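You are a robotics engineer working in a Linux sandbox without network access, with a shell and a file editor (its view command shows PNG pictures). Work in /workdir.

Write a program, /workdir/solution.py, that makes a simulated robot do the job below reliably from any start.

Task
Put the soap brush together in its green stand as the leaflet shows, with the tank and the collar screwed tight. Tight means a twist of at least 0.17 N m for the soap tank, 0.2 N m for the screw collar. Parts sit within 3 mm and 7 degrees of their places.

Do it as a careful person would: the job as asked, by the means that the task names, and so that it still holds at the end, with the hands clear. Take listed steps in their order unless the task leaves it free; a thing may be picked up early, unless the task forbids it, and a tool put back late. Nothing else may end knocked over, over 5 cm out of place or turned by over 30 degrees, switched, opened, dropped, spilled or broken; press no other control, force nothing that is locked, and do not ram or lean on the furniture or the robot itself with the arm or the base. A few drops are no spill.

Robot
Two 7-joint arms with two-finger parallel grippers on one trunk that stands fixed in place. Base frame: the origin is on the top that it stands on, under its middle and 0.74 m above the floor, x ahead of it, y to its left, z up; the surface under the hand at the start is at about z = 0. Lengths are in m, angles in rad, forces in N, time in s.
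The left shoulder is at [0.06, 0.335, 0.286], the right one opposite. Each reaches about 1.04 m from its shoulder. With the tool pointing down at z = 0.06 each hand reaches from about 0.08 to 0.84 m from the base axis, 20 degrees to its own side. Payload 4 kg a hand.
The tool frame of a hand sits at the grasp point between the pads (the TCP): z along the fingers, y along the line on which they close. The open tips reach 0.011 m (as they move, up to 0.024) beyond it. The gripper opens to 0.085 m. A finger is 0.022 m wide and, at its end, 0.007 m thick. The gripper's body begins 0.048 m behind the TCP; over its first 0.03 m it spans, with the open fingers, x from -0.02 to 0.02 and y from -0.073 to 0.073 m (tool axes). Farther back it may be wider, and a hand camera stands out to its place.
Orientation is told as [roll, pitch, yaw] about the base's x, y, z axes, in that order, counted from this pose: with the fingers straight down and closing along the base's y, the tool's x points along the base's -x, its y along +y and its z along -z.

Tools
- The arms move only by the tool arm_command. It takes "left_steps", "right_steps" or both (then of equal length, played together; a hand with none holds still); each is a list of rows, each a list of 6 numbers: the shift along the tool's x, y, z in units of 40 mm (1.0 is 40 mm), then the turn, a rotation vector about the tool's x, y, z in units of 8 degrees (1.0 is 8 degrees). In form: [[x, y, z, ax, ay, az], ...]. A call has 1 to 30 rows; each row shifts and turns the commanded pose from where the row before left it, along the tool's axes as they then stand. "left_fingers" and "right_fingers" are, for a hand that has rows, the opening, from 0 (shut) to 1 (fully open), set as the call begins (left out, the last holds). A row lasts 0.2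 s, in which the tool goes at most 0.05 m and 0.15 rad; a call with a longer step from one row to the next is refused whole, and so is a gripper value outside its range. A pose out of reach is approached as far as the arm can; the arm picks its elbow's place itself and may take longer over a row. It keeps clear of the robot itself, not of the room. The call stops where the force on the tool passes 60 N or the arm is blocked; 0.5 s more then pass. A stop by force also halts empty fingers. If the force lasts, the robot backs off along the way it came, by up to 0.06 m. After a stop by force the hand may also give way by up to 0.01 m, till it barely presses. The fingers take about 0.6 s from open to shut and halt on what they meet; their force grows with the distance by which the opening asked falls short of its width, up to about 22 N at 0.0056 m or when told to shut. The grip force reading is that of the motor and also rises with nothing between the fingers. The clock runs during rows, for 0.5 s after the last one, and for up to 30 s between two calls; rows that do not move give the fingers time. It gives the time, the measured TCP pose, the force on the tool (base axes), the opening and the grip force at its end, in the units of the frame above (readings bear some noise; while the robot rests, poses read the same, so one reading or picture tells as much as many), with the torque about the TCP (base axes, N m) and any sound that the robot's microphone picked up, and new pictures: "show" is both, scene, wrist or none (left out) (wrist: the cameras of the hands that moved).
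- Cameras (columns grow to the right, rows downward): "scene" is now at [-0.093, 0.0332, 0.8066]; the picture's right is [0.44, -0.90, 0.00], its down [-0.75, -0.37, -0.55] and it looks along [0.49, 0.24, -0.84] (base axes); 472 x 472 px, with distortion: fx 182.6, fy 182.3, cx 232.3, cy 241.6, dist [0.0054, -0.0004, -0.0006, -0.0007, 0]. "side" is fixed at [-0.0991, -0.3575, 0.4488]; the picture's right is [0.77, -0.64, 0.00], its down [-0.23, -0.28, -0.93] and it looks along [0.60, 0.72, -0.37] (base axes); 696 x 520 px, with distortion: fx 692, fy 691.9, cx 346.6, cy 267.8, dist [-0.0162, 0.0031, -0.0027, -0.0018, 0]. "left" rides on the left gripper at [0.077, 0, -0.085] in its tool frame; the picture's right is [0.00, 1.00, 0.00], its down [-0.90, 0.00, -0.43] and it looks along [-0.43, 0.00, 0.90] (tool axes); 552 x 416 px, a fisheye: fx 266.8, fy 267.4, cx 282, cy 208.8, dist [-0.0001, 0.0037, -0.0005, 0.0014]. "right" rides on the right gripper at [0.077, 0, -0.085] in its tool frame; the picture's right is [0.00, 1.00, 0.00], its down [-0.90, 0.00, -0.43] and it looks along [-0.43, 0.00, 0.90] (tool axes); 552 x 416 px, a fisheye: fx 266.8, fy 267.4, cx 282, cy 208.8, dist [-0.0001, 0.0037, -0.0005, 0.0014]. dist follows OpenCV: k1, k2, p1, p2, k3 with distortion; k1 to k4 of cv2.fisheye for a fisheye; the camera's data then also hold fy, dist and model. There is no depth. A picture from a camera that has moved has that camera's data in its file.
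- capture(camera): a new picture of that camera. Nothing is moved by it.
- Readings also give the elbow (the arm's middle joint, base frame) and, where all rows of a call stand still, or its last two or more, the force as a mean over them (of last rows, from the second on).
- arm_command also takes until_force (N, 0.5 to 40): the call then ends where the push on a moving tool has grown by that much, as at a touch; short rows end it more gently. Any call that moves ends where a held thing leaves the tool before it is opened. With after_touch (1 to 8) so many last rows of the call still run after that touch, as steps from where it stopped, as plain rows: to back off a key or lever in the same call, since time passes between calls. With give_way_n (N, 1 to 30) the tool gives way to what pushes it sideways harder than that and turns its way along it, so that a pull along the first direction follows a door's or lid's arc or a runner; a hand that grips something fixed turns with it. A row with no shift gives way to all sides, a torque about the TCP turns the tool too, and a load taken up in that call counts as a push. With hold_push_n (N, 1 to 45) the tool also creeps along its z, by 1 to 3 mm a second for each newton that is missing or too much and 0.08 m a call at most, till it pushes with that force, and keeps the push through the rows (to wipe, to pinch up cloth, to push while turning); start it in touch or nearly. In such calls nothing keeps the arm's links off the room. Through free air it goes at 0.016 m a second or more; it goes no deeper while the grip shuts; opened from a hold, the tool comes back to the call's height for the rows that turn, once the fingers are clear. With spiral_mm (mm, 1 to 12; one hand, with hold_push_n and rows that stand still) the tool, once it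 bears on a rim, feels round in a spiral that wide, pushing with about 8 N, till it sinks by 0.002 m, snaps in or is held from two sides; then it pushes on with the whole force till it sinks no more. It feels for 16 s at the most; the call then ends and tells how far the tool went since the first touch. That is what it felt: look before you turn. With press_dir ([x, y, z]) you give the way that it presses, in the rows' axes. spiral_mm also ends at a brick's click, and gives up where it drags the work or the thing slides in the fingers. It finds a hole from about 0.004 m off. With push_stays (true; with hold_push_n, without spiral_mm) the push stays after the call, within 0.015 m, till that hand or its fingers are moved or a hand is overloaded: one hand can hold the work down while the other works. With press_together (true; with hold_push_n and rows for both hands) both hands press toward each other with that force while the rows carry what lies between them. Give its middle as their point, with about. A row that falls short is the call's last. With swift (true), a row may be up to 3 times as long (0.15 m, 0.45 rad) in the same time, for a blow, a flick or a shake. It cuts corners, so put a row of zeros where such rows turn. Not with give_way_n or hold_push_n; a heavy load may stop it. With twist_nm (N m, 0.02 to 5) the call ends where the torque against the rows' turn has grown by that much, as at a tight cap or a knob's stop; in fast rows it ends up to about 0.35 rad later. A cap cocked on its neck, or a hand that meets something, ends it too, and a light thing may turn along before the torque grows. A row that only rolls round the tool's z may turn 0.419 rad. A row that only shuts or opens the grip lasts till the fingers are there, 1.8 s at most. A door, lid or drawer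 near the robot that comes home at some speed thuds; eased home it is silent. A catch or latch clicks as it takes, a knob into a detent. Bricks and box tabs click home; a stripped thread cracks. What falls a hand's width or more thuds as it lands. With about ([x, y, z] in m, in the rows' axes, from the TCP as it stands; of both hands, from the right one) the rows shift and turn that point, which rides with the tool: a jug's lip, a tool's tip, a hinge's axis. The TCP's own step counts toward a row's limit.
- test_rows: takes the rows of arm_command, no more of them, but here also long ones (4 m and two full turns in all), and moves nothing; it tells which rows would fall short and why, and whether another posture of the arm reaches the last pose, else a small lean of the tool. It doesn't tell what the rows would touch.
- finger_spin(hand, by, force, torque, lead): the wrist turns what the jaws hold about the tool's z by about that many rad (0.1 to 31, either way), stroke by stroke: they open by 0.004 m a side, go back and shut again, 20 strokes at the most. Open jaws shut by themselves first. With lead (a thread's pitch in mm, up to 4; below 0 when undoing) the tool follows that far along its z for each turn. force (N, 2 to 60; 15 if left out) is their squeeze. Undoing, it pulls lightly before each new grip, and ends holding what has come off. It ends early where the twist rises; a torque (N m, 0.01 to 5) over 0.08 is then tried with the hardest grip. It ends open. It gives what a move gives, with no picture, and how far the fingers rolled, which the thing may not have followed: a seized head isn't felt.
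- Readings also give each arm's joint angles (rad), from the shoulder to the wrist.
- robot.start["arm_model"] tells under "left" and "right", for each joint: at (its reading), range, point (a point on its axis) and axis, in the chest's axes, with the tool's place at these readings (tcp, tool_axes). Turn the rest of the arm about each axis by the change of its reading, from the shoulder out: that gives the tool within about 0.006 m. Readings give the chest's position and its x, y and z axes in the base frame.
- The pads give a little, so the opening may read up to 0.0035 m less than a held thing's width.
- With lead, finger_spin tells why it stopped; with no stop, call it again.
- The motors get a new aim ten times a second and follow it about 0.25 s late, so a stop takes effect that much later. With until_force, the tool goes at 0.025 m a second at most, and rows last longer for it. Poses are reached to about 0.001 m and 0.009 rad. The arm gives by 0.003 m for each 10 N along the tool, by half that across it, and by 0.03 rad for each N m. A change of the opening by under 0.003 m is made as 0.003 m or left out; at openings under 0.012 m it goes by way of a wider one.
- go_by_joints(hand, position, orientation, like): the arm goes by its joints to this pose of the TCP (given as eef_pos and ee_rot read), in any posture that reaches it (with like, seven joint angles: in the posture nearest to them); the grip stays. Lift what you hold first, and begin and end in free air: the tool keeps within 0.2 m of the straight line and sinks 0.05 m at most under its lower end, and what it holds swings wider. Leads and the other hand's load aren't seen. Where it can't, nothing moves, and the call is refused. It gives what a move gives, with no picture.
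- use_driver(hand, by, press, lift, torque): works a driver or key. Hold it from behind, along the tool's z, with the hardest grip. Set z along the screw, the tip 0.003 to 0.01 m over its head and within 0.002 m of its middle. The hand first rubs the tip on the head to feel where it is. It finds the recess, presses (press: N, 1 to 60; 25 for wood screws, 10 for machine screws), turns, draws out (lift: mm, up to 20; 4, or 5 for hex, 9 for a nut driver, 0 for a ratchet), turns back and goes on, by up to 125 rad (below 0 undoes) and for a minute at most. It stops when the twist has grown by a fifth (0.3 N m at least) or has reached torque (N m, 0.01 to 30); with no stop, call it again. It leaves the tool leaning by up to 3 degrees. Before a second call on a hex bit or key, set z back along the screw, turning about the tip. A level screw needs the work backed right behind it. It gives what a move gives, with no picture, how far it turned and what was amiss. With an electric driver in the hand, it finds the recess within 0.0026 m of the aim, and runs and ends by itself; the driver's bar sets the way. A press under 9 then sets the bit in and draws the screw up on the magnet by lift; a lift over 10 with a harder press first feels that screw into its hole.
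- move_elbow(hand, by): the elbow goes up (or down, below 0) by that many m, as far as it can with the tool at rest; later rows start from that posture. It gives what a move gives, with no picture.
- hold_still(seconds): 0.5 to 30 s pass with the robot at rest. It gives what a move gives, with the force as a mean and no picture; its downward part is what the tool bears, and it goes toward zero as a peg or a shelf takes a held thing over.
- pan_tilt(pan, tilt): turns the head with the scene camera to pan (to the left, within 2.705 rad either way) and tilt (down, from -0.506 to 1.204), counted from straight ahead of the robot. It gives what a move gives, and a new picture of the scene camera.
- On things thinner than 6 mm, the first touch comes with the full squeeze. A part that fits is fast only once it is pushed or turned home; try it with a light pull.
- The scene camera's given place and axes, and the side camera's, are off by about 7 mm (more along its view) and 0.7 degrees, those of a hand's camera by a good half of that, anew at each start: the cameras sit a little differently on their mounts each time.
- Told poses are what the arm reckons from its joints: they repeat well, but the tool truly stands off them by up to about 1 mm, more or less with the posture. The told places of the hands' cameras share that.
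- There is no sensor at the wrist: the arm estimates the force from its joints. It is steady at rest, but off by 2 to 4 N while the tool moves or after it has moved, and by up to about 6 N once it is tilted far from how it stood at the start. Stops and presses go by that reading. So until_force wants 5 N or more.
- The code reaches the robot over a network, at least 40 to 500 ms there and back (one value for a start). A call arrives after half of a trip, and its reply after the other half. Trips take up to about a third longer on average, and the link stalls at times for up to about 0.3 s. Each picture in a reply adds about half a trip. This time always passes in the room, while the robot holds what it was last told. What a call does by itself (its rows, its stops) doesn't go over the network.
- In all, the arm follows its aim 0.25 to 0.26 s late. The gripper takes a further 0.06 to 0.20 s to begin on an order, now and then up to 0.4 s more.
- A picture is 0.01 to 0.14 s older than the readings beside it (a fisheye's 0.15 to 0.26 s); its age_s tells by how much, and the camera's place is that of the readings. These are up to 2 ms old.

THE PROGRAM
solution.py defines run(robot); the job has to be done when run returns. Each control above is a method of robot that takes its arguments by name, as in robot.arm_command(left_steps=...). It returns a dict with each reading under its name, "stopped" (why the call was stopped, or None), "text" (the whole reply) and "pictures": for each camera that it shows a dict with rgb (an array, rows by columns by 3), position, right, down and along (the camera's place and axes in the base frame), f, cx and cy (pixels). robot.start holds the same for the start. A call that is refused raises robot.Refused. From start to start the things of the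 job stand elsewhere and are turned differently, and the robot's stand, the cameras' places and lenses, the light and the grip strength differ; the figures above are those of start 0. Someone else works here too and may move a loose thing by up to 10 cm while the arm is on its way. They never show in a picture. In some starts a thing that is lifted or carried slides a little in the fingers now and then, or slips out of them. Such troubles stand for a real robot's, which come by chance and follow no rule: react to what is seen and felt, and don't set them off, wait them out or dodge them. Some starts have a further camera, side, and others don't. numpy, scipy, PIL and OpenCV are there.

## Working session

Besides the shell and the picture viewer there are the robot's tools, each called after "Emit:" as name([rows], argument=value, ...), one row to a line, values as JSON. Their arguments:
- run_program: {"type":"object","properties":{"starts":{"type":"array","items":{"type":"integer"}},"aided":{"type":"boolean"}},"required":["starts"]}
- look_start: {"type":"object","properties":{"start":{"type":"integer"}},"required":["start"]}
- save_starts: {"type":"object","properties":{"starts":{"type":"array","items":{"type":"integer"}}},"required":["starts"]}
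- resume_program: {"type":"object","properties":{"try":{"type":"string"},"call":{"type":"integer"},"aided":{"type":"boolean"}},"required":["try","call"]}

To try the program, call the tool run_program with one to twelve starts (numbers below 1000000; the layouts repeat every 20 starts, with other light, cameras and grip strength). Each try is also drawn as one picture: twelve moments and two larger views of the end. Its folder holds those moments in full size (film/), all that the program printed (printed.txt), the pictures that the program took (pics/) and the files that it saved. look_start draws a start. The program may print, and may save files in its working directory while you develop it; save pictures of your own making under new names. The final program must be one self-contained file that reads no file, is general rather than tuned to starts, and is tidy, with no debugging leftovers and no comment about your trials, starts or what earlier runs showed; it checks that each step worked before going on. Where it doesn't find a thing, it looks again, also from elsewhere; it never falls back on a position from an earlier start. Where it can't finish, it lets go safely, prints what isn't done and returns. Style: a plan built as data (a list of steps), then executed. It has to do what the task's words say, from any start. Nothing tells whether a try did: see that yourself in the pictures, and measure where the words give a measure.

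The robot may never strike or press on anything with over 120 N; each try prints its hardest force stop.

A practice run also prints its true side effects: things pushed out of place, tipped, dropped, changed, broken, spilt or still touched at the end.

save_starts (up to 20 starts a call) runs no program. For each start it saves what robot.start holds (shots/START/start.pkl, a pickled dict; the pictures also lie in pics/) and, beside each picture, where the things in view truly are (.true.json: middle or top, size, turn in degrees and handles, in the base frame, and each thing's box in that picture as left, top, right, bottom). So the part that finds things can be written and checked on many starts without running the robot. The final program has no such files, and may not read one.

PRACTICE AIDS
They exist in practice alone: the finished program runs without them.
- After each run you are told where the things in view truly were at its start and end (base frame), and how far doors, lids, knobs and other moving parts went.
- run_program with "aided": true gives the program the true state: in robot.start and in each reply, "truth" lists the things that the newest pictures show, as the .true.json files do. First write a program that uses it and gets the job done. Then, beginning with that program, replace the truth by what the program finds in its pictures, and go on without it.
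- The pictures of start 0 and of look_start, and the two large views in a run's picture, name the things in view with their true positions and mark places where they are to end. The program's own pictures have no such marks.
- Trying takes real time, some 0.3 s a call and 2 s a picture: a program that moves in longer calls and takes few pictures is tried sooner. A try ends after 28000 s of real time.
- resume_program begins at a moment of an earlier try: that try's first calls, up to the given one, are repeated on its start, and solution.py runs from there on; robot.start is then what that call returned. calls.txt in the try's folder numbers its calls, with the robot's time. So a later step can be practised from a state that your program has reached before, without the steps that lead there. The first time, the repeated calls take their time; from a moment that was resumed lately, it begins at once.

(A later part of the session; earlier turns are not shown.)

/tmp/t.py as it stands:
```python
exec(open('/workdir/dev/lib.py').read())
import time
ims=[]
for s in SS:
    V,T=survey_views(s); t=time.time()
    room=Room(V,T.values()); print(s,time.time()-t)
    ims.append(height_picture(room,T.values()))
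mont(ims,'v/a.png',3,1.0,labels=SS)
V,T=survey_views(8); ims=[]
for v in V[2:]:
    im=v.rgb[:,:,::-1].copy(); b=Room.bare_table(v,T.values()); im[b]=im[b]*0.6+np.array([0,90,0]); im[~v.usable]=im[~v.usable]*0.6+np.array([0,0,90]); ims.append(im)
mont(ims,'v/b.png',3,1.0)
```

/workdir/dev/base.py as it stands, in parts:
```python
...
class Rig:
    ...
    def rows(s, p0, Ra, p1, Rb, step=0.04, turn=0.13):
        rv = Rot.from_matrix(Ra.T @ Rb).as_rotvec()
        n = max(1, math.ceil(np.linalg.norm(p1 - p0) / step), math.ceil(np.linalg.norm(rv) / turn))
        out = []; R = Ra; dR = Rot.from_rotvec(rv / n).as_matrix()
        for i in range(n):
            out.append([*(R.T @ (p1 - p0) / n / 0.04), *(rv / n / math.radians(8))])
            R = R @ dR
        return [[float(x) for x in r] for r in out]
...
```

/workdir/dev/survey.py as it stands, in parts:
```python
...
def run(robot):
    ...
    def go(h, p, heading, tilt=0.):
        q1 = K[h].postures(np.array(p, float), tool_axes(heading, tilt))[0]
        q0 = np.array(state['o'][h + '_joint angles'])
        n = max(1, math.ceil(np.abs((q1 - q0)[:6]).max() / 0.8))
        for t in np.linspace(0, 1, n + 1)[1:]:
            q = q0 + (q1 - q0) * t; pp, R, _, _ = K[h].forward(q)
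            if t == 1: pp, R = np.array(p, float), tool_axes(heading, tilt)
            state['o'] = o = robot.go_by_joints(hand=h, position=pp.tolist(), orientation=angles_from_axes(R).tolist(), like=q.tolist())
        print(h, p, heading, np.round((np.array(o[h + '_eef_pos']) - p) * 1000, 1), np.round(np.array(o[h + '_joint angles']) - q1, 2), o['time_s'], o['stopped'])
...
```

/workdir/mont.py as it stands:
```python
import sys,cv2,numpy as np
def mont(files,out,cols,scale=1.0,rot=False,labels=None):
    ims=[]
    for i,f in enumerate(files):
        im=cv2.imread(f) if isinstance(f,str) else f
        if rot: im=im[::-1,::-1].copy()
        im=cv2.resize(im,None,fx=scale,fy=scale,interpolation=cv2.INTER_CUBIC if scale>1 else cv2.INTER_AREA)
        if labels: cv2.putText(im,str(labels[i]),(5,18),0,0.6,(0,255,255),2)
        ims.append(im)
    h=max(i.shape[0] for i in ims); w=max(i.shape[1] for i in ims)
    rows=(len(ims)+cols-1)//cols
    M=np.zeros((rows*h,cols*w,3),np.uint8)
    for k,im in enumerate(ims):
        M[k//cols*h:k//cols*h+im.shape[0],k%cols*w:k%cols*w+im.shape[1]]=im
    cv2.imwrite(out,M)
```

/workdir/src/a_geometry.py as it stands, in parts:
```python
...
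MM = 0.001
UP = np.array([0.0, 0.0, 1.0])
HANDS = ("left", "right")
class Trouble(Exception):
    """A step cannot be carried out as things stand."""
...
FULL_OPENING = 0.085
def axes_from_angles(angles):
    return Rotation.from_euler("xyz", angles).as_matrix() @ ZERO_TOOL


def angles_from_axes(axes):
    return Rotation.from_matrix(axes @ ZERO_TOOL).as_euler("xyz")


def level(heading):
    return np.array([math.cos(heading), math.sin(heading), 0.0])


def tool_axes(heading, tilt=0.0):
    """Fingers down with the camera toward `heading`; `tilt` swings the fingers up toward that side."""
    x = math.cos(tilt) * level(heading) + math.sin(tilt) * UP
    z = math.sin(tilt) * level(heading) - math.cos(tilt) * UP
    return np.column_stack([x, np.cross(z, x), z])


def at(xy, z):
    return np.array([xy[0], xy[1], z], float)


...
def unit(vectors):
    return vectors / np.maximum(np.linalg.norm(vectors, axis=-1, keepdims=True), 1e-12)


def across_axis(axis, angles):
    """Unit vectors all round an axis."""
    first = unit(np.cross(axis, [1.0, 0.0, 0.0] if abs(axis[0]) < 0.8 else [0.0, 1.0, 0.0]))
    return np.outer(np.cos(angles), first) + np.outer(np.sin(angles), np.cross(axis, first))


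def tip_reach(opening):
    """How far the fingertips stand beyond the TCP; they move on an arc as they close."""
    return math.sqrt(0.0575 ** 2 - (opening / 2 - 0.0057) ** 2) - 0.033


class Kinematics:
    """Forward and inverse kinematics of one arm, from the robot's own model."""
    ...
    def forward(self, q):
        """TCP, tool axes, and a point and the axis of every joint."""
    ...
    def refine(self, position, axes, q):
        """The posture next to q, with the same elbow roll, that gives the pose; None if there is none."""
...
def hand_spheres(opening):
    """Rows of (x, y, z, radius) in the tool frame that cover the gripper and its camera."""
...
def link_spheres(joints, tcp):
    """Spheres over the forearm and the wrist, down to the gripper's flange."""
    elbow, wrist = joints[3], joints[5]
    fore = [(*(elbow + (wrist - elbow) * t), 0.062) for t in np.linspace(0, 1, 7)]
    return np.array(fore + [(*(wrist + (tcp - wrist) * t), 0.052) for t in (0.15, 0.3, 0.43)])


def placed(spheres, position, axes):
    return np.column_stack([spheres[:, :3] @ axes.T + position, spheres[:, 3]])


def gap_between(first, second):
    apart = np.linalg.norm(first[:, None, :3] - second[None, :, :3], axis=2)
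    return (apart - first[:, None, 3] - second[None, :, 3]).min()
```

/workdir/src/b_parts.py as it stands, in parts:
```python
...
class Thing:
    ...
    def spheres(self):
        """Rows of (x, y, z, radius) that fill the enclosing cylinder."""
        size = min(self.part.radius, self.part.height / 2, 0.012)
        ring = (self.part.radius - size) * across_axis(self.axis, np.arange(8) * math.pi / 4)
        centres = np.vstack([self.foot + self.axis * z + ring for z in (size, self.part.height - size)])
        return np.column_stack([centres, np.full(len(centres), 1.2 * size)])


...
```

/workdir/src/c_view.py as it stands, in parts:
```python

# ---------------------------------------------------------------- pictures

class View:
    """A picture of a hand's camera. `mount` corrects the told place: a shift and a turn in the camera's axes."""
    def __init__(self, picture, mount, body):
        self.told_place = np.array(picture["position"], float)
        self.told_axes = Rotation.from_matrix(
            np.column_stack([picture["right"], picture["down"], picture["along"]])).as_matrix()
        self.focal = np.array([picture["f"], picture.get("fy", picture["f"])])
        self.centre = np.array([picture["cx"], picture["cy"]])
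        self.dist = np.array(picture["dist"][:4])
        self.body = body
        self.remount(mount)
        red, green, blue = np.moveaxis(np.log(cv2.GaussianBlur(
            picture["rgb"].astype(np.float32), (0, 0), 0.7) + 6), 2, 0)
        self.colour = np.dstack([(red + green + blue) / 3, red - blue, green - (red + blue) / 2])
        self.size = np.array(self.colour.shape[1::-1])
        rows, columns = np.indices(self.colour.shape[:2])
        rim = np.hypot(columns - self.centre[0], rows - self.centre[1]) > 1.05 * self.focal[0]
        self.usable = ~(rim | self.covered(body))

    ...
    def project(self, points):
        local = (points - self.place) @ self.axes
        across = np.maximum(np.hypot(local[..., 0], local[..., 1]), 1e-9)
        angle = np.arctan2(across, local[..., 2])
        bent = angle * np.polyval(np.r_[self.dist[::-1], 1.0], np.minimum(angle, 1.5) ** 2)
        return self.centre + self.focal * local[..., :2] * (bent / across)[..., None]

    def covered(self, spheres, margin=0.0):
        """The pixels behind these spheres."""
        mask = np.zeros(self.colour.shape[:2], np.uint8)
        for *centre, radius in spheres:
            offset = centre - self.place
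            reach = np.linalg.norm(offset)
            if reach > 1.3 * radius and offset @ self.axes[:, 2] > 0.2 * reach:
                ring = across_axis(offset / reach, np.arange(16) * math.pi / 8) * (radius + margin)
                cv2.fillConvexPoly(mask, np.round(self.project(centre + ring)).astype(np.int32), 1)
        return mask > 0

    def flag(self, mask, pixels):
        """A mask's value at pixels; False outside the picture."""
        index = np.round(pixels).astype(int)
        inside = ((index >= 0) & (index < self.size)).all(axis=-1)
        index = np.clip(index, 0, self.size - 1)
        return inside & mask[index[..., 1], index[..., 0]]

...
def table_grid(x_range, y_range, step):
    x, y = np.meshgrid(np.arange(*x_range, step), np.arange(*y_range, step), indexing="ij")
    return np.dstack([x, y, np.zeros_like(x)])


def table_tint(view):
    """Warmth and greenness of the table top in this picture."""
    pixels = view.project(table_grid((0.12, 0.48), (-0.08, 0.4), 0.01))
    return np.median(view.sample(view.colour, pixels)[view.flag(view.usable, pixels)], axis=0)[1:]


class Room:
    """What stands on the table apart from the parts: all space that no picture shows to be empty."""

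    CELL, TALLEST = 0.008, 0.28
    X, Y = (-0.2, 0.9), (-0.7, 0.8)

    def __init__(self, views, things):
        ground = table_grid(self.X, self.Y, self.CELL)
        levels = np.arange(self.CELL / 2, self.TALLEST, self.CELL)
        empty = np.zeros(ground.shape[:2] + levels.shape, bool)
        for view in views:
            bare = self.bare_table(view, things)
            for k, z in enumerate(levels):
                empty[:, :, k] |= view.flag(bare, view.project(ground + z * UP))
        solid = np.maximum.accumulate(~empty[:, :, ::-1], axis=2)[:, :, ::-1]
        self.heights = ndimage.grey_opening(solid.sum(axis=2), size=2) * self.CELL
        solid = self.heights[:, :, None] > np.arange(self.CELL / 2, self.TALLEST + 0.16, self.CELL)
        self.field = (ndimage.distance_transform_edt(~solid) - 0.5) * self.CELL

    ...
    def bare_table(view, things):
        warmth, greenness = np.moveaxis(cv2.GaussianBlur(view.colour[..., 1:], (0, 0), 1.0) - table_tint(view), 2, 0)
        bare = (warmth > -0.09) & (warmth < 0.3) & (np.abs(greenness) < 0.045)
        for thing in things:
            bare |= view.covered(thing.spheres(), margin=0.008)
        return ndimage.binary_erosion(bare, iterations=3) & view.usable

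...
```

View /workdir/v/a.png

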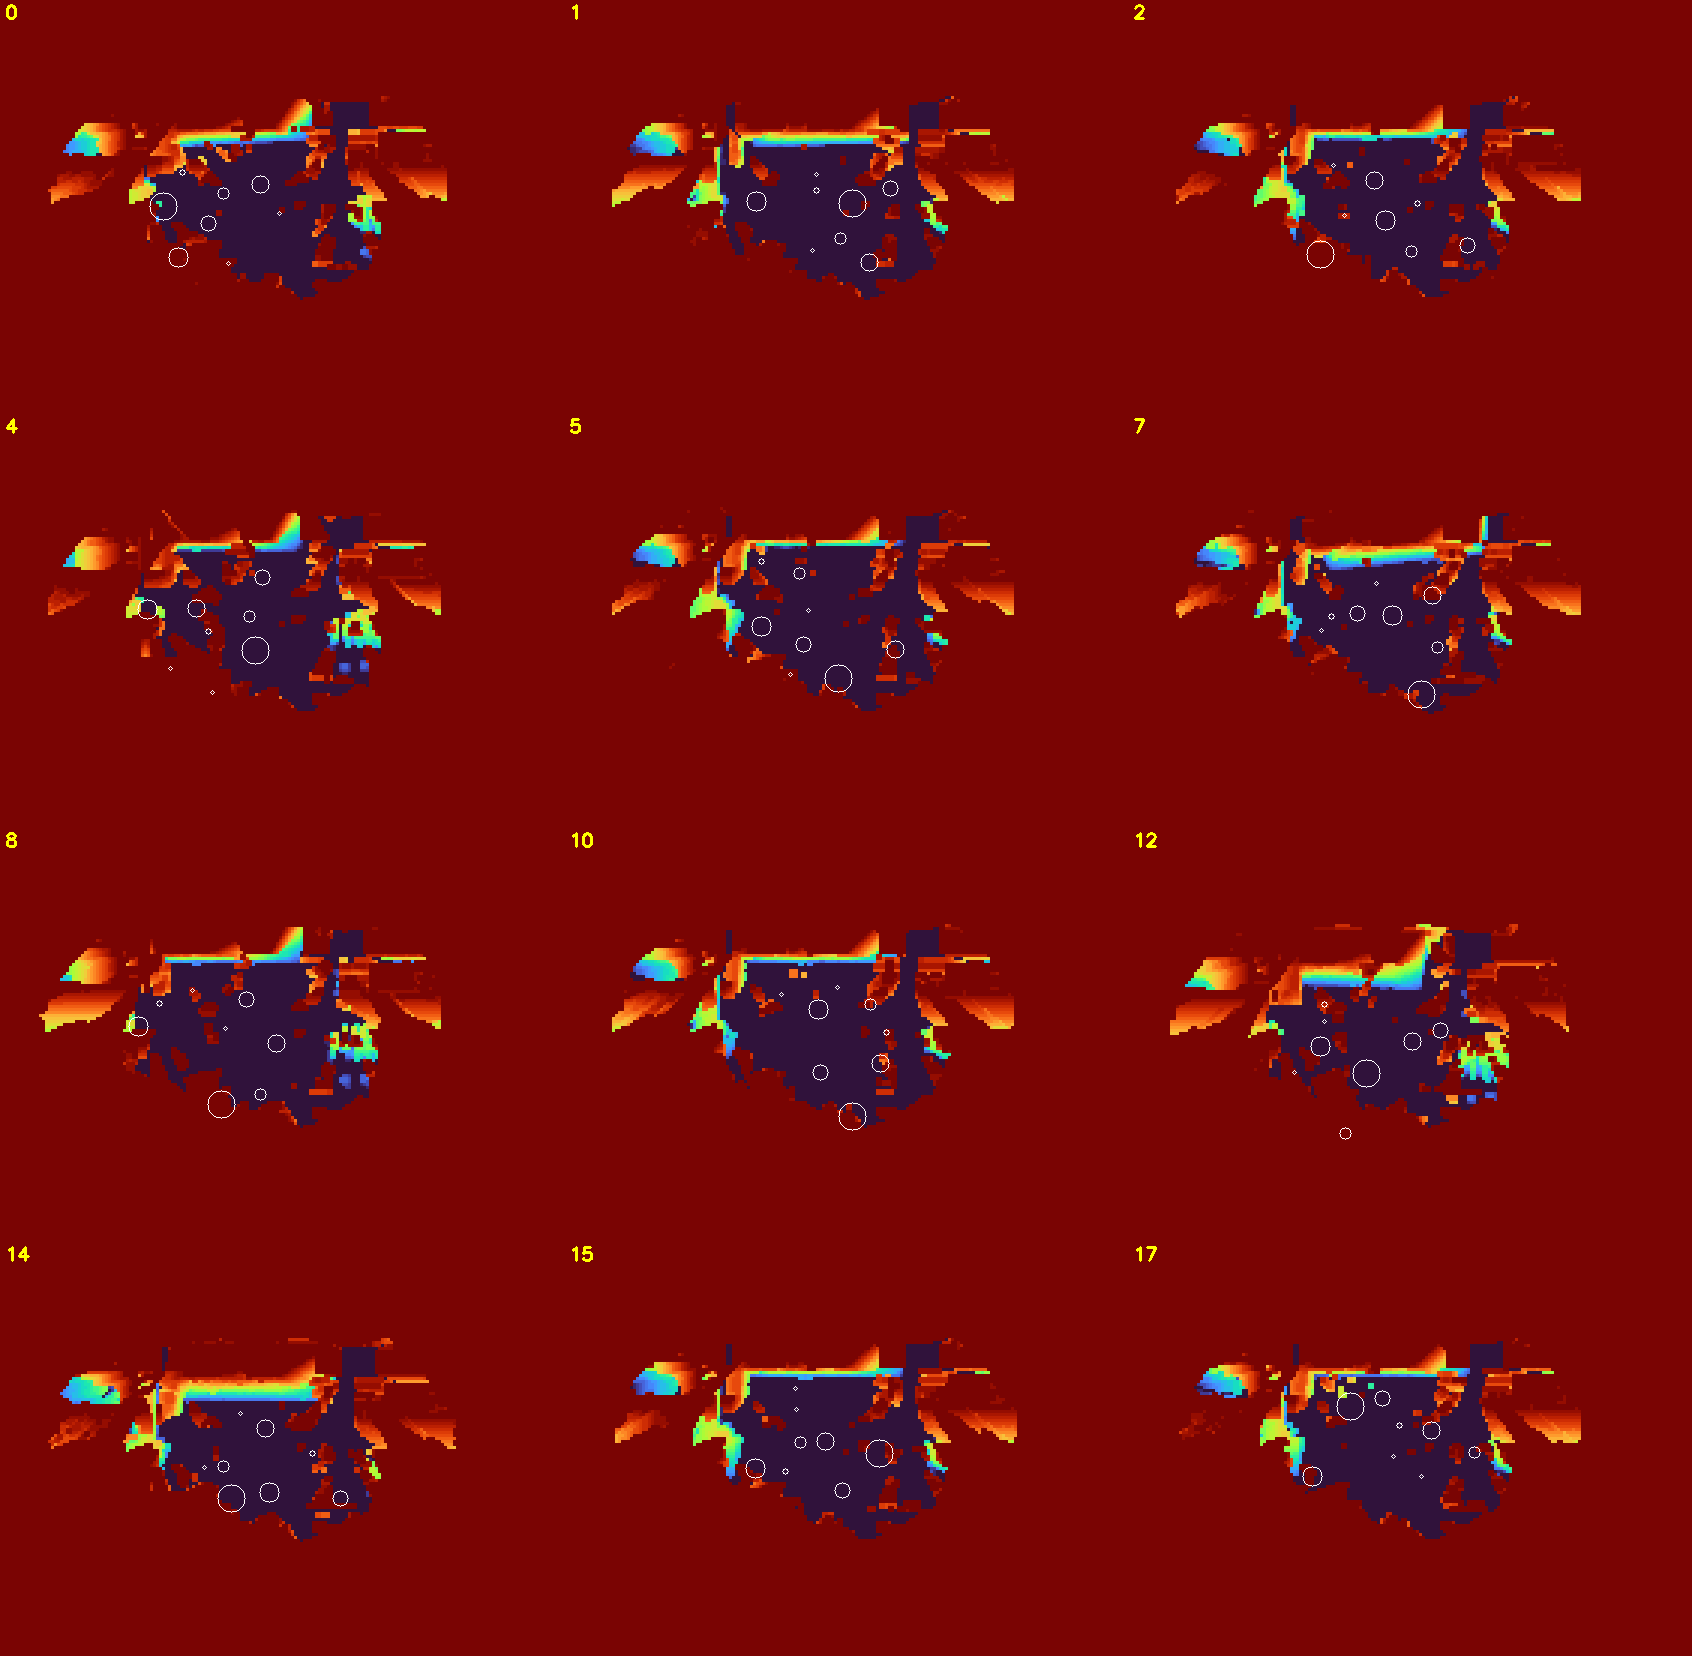

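View /workdir/v/b.png

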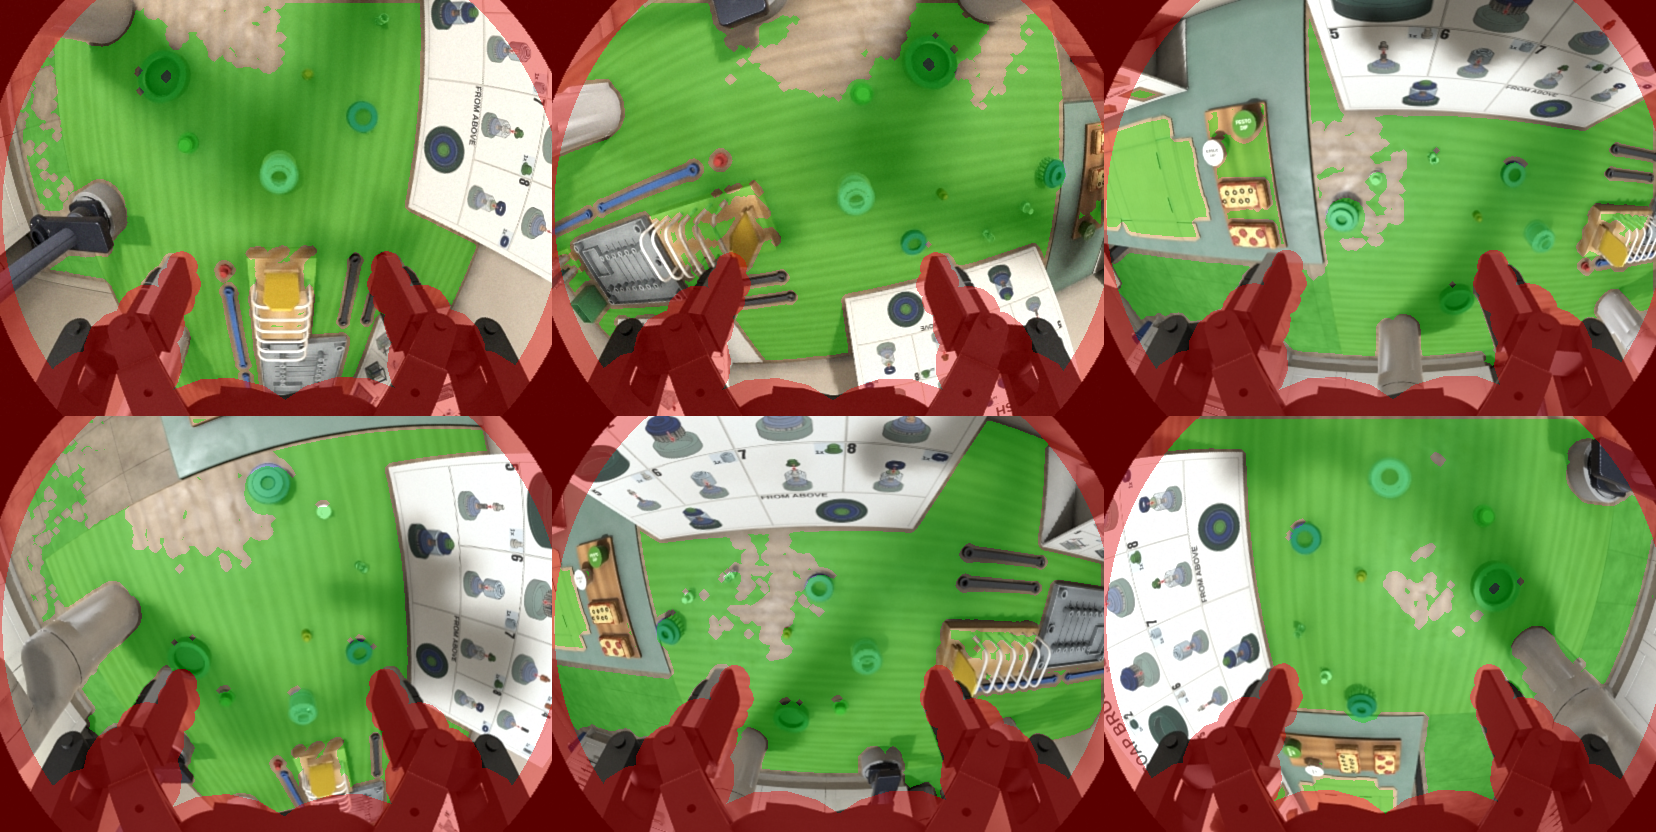

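```bash
cd /workdir && python3 - <<'E'
s=open('src/c_view.py').read()
s=s.replace('''    def covered(self, spheres, margin=0.0):''','''    def covered(self, spheres):''').replace(' * (radius + margin)',' * radius')
s=s.replace('''    def flag(self''','''    def silhouette(self, thing, margin):
        """The pixels behind a part's enclosing cylinder."""
        ring = across_axis(thing.axis, np.arange(16) * math.pi / 8) * (thing.part.radius + margin)
        corners = np.vstack([thing.foot + ring, thing.foot + thing.axis * (thing.part.height + margin) + ring])
        mask = np.zeros(self.colour.shape[:2], np.uint8)
        cv2.fillConvexPoly(mask, cv2.convexHull(np.round(self.project(corners)).astype(np.int32)), 1)
        return mask > 0

    def flag(self''')
s=s.replace('view.covered(thing.spheres(), margin=0.008)','view.silhouette(thing, 0.008)')
s=s.replace('''        for view in views:
            bare = self.bare_table(view, things)
            for k, z in enumerate(levels):
                empty[:, :, k] |= view.flag(bare, view.project(ground + z * UP))
        solid = np.maximum.accumulate(~empty[:, :, ::-1], axis=2)[:, :, ::-1]
''','''        seen = np.zeros(empty.shape, np.uint8)
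        for view in views:
            bare = self.bare_table(view, things)
            for k, z in enumerate(levels):
                pixels = view.project(ground + z * UP)
                empty[:, :, k] |= view.flag(bare, pixels)
                seen[:, :, k] += view.flag(view.usable, pixels)
        solid = np.logical_and.accumulate(~empty, axis=2) | ndimage.binary_opening(~empty & (seen >= 4))
        solid = np.logical_or.accumulate(solid[:, :, ::-1], axis=2)
''')
open('src/c_view.py','w').write(s)
E
sed -i 's/^V,T=survey_views(8).*/sys.exit()/' /tmp/t.py; sed -i "s#mont(ims,'v/a.png',3,1.0,labels=SS)#mont(ims[::2],'v/a.png',3,1.0,labels=SS[::2])#" /tmp/t.py; python3 /tmp/t.py | tail -1
```

```text
17 0.7363543510437012
```

View /workdir/v/a.png

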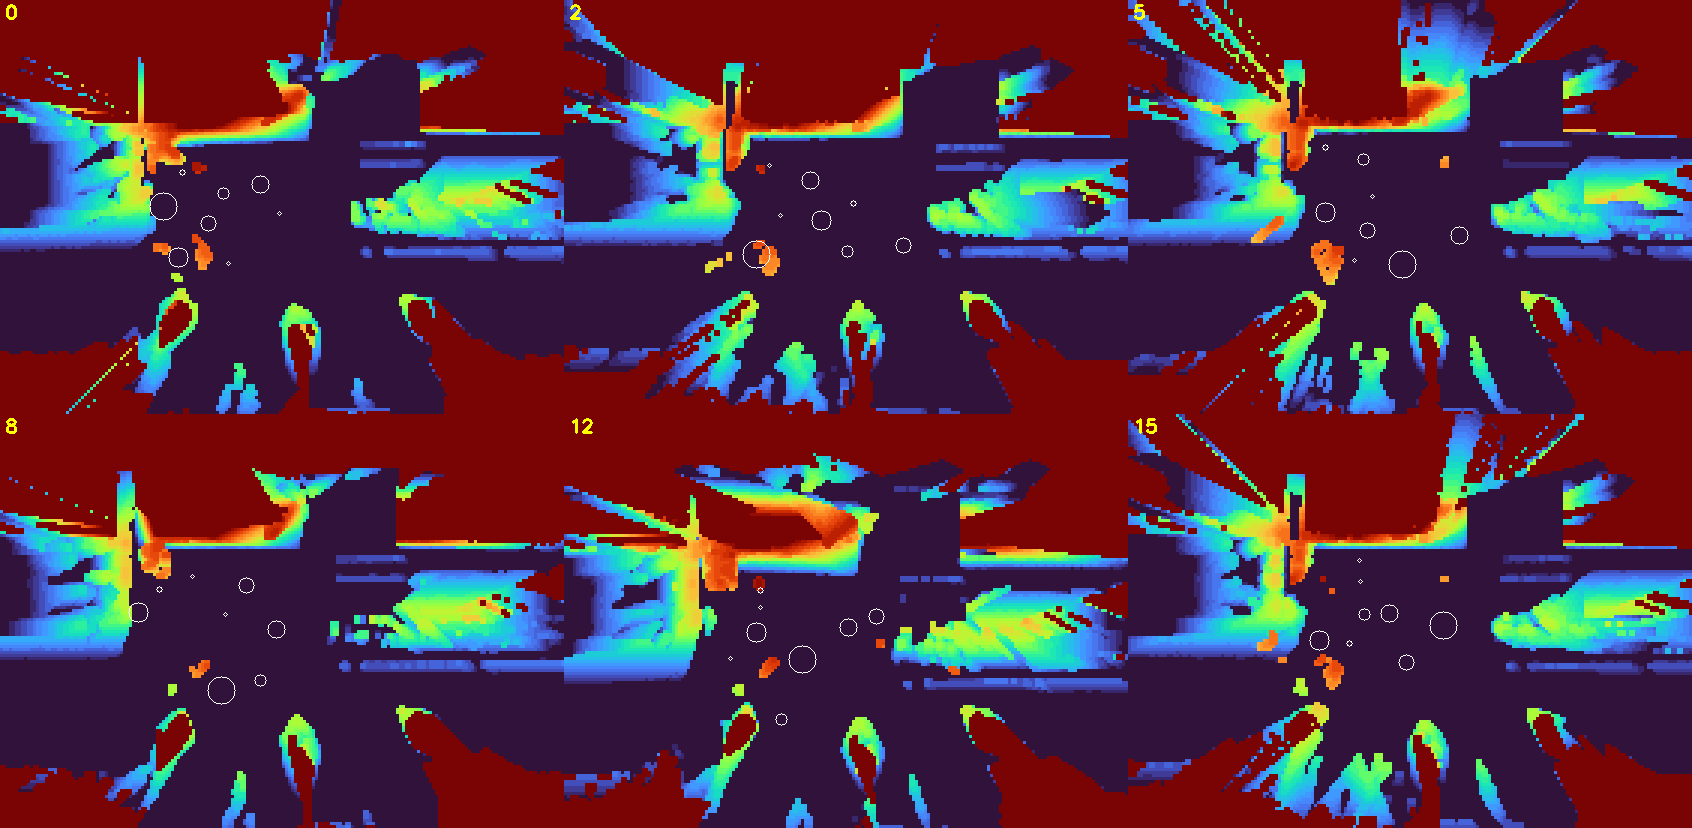

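```bash
cd /workdir && python3 - <<'E'
s=open('src/c_view.py').read()
i=s.index('class Room:')
s=s[:i]+'''def disc(radius):
    return cv2.getStructuringElement(cv2.MORPH_ELLIPSE, (2 * radius + 1, 2 * radius + 1))


def bare_table(view, things):
    """The pixels that surely show the table top, or one of these things on it."""
    warmth, greenness = np.moveaxis(cv2.GaussianBlur(view.colour[..., 1:], (0, 0), 1.0) - table_tint(view), 2, 0)
    bare = (warmth > -0.09) & (warmth < 0.25) & (np.abs(greenness) < 0.045)
    for thing in things:
        bare |= view.silhouette(thing, 0.008)
    bare = cv2.morphologyEx((bare & view.usable).astype(np.uint8), cv2.MORPH_OPEN, disc(8))
    return cv2.erode(bare, disc(2)) > 0


class Room:
    """What stands on the table apart from the parts: a height for each cell, up to the lowest free line of sight."""

    CELL, TALLEST = 0.008, 0.28
    X, Y = (-0.2, 0.9), (-0.7, 0.8)

    def __init__(self, views, things):
        ground = table_grid(self.X, self.Y, self.CELL)
        heights = np.full(ground.shape[:2], self.TALLEST)
        for view in views:
            bare = bare_table(view, things)
            for z in np.arange(0, self.TALLEST, self.CELL):
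                free = view.flag(bare, view.project(ground + z * UP))
                heights[free] = np.minimum(heights[free], z)
        self.heights = ndimage.grey_closing(ndimage.grey_opening(heights, size=2), size=3)
        solid = self.heights[:, :, None] > np.arange(self.CELL / 2, self.TALLEST + 0.16, self.CELL)
        self.field = (ndimage.distance_transform_edt(~solid) - ndimage.distance_transform_edt(solid)) * self.CELL
        self.field -= np.sign(self.field) * self.CELL / 2

    def distance(self, points):
        index = (points - [self.X[0], self.Y[0], self.CELL / 2]) / self.CELL
        return ndimage.map_coordinates(self.field, index.T, order=1, mode="nearest")
'''
open('src/c_view.py','w').write(s)
E
cat > src/e_motion.py <<'E'


# ---------------------------------------------------------------- motion

ROW_SHIFT, ROW_TURN = 0.04, math.radians(8)
STILL = [0.0] * 6
PARKED = {"left": ((0.33, 0.64, 0.34), 1.4), "right": ((0.33, -0.48, 0.34), -1.4)}


class Rig:
    """The robot, its latest readings, and what is known of the table."""

    def __init__(self, robot):
        self.robot, self.readings = robot, robot.start
        self.arms = [Arm(self, hand) for hand in HANDS]
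        self.room, self.things = None, {}
        head = np.array(robot.start["pictures"]["scene"]["position"])
        self.mast = np.array([(*(head * t), 0.045) for t in np.linspace(0, 1, 16)])

    def other(self, arm):
        return self.arms[1 - self.arms.index(arm)]

    def clearance(self, spheres, ignore=()):
        """The least gap between these spheres and the room, the mast or a part."""
        gaps = [thing.distance(spheres[:, :3]) for part, thing in self.things.items() if part not in ignore]
        gaps.append(self.room.distance(spheres[:, :3]) if self.room else spheres[:, 2] - Room.TALLEST)
        return min((np.min(gaps, axis=0) - spheres[:, 3]).min(), gap_between(spheres, self.mast))


class Arm:
    def __init__(self, rig, hand):
        self.rig, self.hand = rig, hand
        self.kinematics = Kinematics(rig.robot.start, hand)
        self.mount = np.zeros(6)
        self.load = None        # the held part as a Thing in the tool frame

    def reading(self, name):
        return np.array(self.rig.readings[f"{self.hand}_{name}"], float)

    position = property(lambda self: self.reading("eef_pos"))
    axes = property(lambda self: axes_from_angles(self.reading("ee_rot")))
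    joints = property(lambda self: self.reading("joint angles"))
    width = property(lambda self: float(self.reading("width")))

    def spheres(self, posture, opening=None):
        """The forearm, the hand and its load at a posture."""
        tcp, axes, joints, _ = self.kinematics.forward(posture)
        hand = hand_spheres(self.width if opening is None else opening)
        if self.load:
            hand = np.vstack([hand, self.load.spheres()])
        return np.vstack([link_spheres(joints, tcp), placed(hand, tcp, axes)])

    def look(self):
        picture = self.rig.robot.capture(camera=self.hand)["pictures"][self.hand]
        return View(picture, self.mount, placed(hand_spheres(self.width), self.position, self.axes))

    def command(self, rows, opening=None, **options):
        """Plays rows, 30 to a call; returns why they were stopped, or None."""
        if opening is not None:
            options[f"{self.hand}_fingers"] = float(np.clip(opening / FULL_OPENING, 0, 1))
        for first in range(0, len(rows), 30):
            options[f"{self.hand}_steps"] = np.array(rows[first:first + 30], float).tolist()
            self.rig.readings = self.rig.robot.arm_command(**options)
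            if self.rig.readings["stopped"]:
                break
        return self.rig.readings["stopped"]

    def set_opening(self, opening):
        self.command([STILL] * 2, opening)
        return self.width

    def shift(self, by, turn=(0, 0, 0), step=0.04, turn_step=0.13, **options):
        """A straight move and a steady turn, both given in the tool's axes."""
        count = max(1, math.ceil(np.linalg.norm(by) / step), math.ceil(np.linalg.norm(turn) / turn_step))
        each = np.array(turn) / count
        return self.command([np.r_[Rotation.from_rotvec(-k * each).apply(by) / count / ROW_SHIFT, each / ROW_TURN]
                             for k in range(count)], **options)

    def slide(self, position, axes=None, **options):
        turn = (0, 0, 0) if axes is None else Rotation.from_matrix(self.axes.T @ axes).as_rotvec()
        return self.shift(self.axes.T @ (position - self.position), turn, **options)

    def settle(self, position, axes, **options):
        """Slides to a pose in free air and trims the landing."""
        for _ in range(3):
            stopped = self.slide(position, axes, **options)
            if stopped or np.linalg.norm(self.position - position) < 0.6 * MM:
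                break
        return stopped

    def raised(self, posture, height):
        """A like posture with the tool at that height, drawn in or out as far as the reach asks."""
        tcp, axes, _, _ = self.kinematics.forward(posture)
        if tcp[2] >= height:
            return posture
        outward = at(tcp - self.kinematics.shoulder, 0)
        toward_middle = unit(outward) * np.sign(0.45 - np.linalg.norm(outward))
        for give in (0, 0.05, 0.1, 0.15):
            lifted = self.kinematics.refine(at(tcp, height) + give * toward_middle, axes, posture)
            if lifted is not None and self.kinematics.margin(lifted) > 0.03 and abs(lifted - posture).max() < 1.5:
                return lifted
        return posture

    def route(self, goal):
        """Postures on the way to the goal: the lowest way that keeps clear of everything."""
        other = self.rig.other(self)
        other_arm = other.spheres(other.joints)

        def gap(posture):
            spheres = self.spheres(posture)
            return min(self.rig.clearance(spheres), gap_between(spheres, other_arm),
                       (spheres[:, 2] - spheres[:, 3]).min())

        start = self.joints
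        enough = min(0.02, gap(start) - 0.003, gap(goal) - 0.003)
        ways = []
        for height in (0.0, 0.13, 0.17, 0.22, 0.28, 0.34, 0.42):
            stops = [start, self.raised(start, height), self.raised(goal, height), goal]
            least = min(gap(q) for a, b in zip(stops, stops[1:]) for q in steps_between(a, b, 0.04, 0.25))
            ways.append((least, stops))
            if least >= enough:
                return stops
        least, stops = max(ways, key=lambda way: way[0])
        if least < min(enough, 0.005):
            raise Trouble(f"no clear way for the {self.hand} arm")
        return stops

    def travel(self, goal):
        """Goes to a posture in short hops of the joints; returns why it was stopped, or None."""
        stops = self.route(goal)
        for a, b in zip(stops, stops[1:]):
            for posture in steps_between(a, b, 0.7, 3.2) if abs(b - a).max() > 0.002 else ():
                tcp, axes, _, _ = self.kinematics.forward(posture)
                self.rig.readings = self.rig.robot.go_by_joints(
                    hand=self.hand, position=tcp.tolist(), orientation=angles_from_axes(axes).tolist(),
                    like=posture.tolist())
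                if self.rig.readings["stopped"]:
                    return self.rig.readings["stopped"]
        return None

    def go(self, position, axes):
        postures = self.kinematics.postures(np.array(position, float), axes)
        if not postures:
            raise Trouble(f"a place is out of the {self.hand} hand's reach")
        return self.travel(postures[0])

    def park(self):
        position, heading = PARKED[self.hand]
        if np.linalg.norm(self.position - position) > 0.02:
            self.go(position, tool_axes(heading))


def steps_between(start, goal, step, roll_step):
    """Postures after the start, up to the goal."""
    change = np.abs(goal - start)
    count = max(1, math.ceil(change[:6].max() / step), math.ceil(change[6] / roll_step))
    return np.linspace(start, goal, count + 1)[1:]
E
cat > src/f_plans.py <<'E'


# ---------------------------------------------------------------- choosing grasps

HEADINGS = np.arange(24) * math.pi / 12
TILTS = (0.0, 0.2, -0.2, 0.35, -0.35)
AMPLE = 0.015           # a gap that needs no bettering
LOOK_BACK = 0.04        # with a part in hand the camera looks from this far aside
HOLDER_TILT, HOLDER_TIPS, HOLDER_REACH = 1.187, 0.0245, 0.012
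STROKE = 0.9


def open_for(part):
    return min(FULL_OPENING, part.width * MM + 0.026)


def grip_pose(part, foot, heading, tilt=0.0):
    """Where the tool holds a standing part."""
    axes = tool_axes(heading, tilt)
    contact = min(0.007, (part.height - part.tips * MM) / 2)
    height = part.tips * MM + 0.011 * abs(math.sin(tilt)) + contact * math.cos(tilt)
    return foot + height * UP - (tip_reach(part.width * MM) - contact) * axes[:, 2], axes


def holder_pose(xy, heading):
    """Where the tool holds the seated bristle head from the side, just over the stand's rim."""
    axes = tool_axes(heading, HOLDER_TILT)
    corner = at(xy, HOLDER_TIPS) + HOLDER_REACH * level(heading)
    return corner + 0.011 * axes[:, 0] - tip_reach(HEAD.width * MM) * axes[:, 2], axes


def follow(arm, poses, branch=0):
    """Like postures for a run of poses; None if one of them is out of reach."""
    first = arm.kinematics.postures(*poses[0])
    postures = first[branch:branch + 1]
    for pose in poses[1:] if postures else ():
        posture = arm.kinematics.refine(*pose, postures[-1])
        if posture is None or arm.kinematics.margin(posture) < 0.05:
            return None
        postures.append(posture)
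    return postures or None


def best_heading(arm, poses_for, opening, ignore, headings=HEADINGS):
    """(merit, heading) of the clearest way to take a run of poses, or None."""
    found = []
    for heading in headings:
        postures = follow(arm, poses_for(heading))
        if postures:
            gap = min(arm.rig.clearance(arm.spheres(q, opening), ignore) for q in postures)
            margin = min(arm.kinematics.margin(q) for q in postures)
            found.append((min(gap, AMPLE) + 0.05 * min(gap, 0.04) + 0.002 * min(margin, 0.5), heading))
    return max(found, default=None)
E
cat > /tmp/t.py <<'E'
exec(open('/workdir/dev/lib.py').read())
s=pickle.load(open('/workdir/shots/3/start.pkl','rb'))
for h in HANDS:
    K=Kinematics(s,h)
    for p,hd in [PARKED[h]]+([((0.585,0.36,0.35),0),((0.585,0.1,0.35),0),((0.33,0.17,0.3),-1.57),((0.33,0.33,0.3),1.6),((0.25,0.1,0.3),3.0),((0.25,0.1,0.3),-2.6)] if h=='left' else [((0.585,-0.12,0.35),0),((0.32,-0.05,0.3),-0.9),((0.33,0.1,0.3),1.57),((0.25,0.05,0.3),2.9)]):
        print(h,p,hd,[np.round(q,2) for q in K.postures(np.array(p),tool_axes(hd))][:1])
E
python3 /tmp/t.py
```

```text
left (0.33, 0.64, 0.34) 1.4 [array([-0.86,  0.24,  0.  ,  1.47,  0.  ,  1.43, -0.54])]
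left (0.585, 0.36, 0.35) 0 [array([-0.06,  0.53,  0.  ,  1.01,  0.  ,  1.6 ,  0.06])]
left (0.585, 0.1, 0.35) 0 [array([ 0.41,  0.67,  0.  ,  0.76,  0.  ,  1.71, -0.41])]
left (0.33, 0.17, 0.3) -1.57 [array([0.53, 0.03, 0.  , 1.85, 0.  , 1.26, 1.04])]
left (0.33, 0.33, 0.3) 1.6 [array([-0.  , -0.07,  0.  ,  1.95,  0.  ,  1.26, -1.6 ])]
left (0.25, 0.1, 0.3) 3.0 [array([ 0.88, -0.  ,  0.  ,  1.89,  0.  ,  1.26,  2.41])]
left (0.25, 0.1, 0.3) -2.6 [array([ 0.88, -0.  ,  0.  ,  1.89,  0.  ,  1.26,  1.72])]
right (0.33, -0.48, 0.34) -1.4 [array([-0.51, -0.  ,  0.  ,  1.75,  0.  ,  1.39, -0.89])]
right (0.585, -0.12, 0.35) 0 [array([ 0.38,  0.65,  0.  ,  0.81,  0.  ,  1.69, -0.38])]
right (0.32, -0.05, 0.3) -0.9 [array([ 0.82,  0.19,  0.  ,  1.67,  0.  ,  1.28, -1.72])]
right (0.33, 0.1, 0.3) 1.57 [array([1.01, 0.49, 0.  , 1.24, 0.  , 1.42, 0.56])]
right (0.25, 0.05, 0.3) 2.9 [array([1.1 , 0.29, 0.  , 1.54, 0.  , 1.32, 1.8 ])]
```

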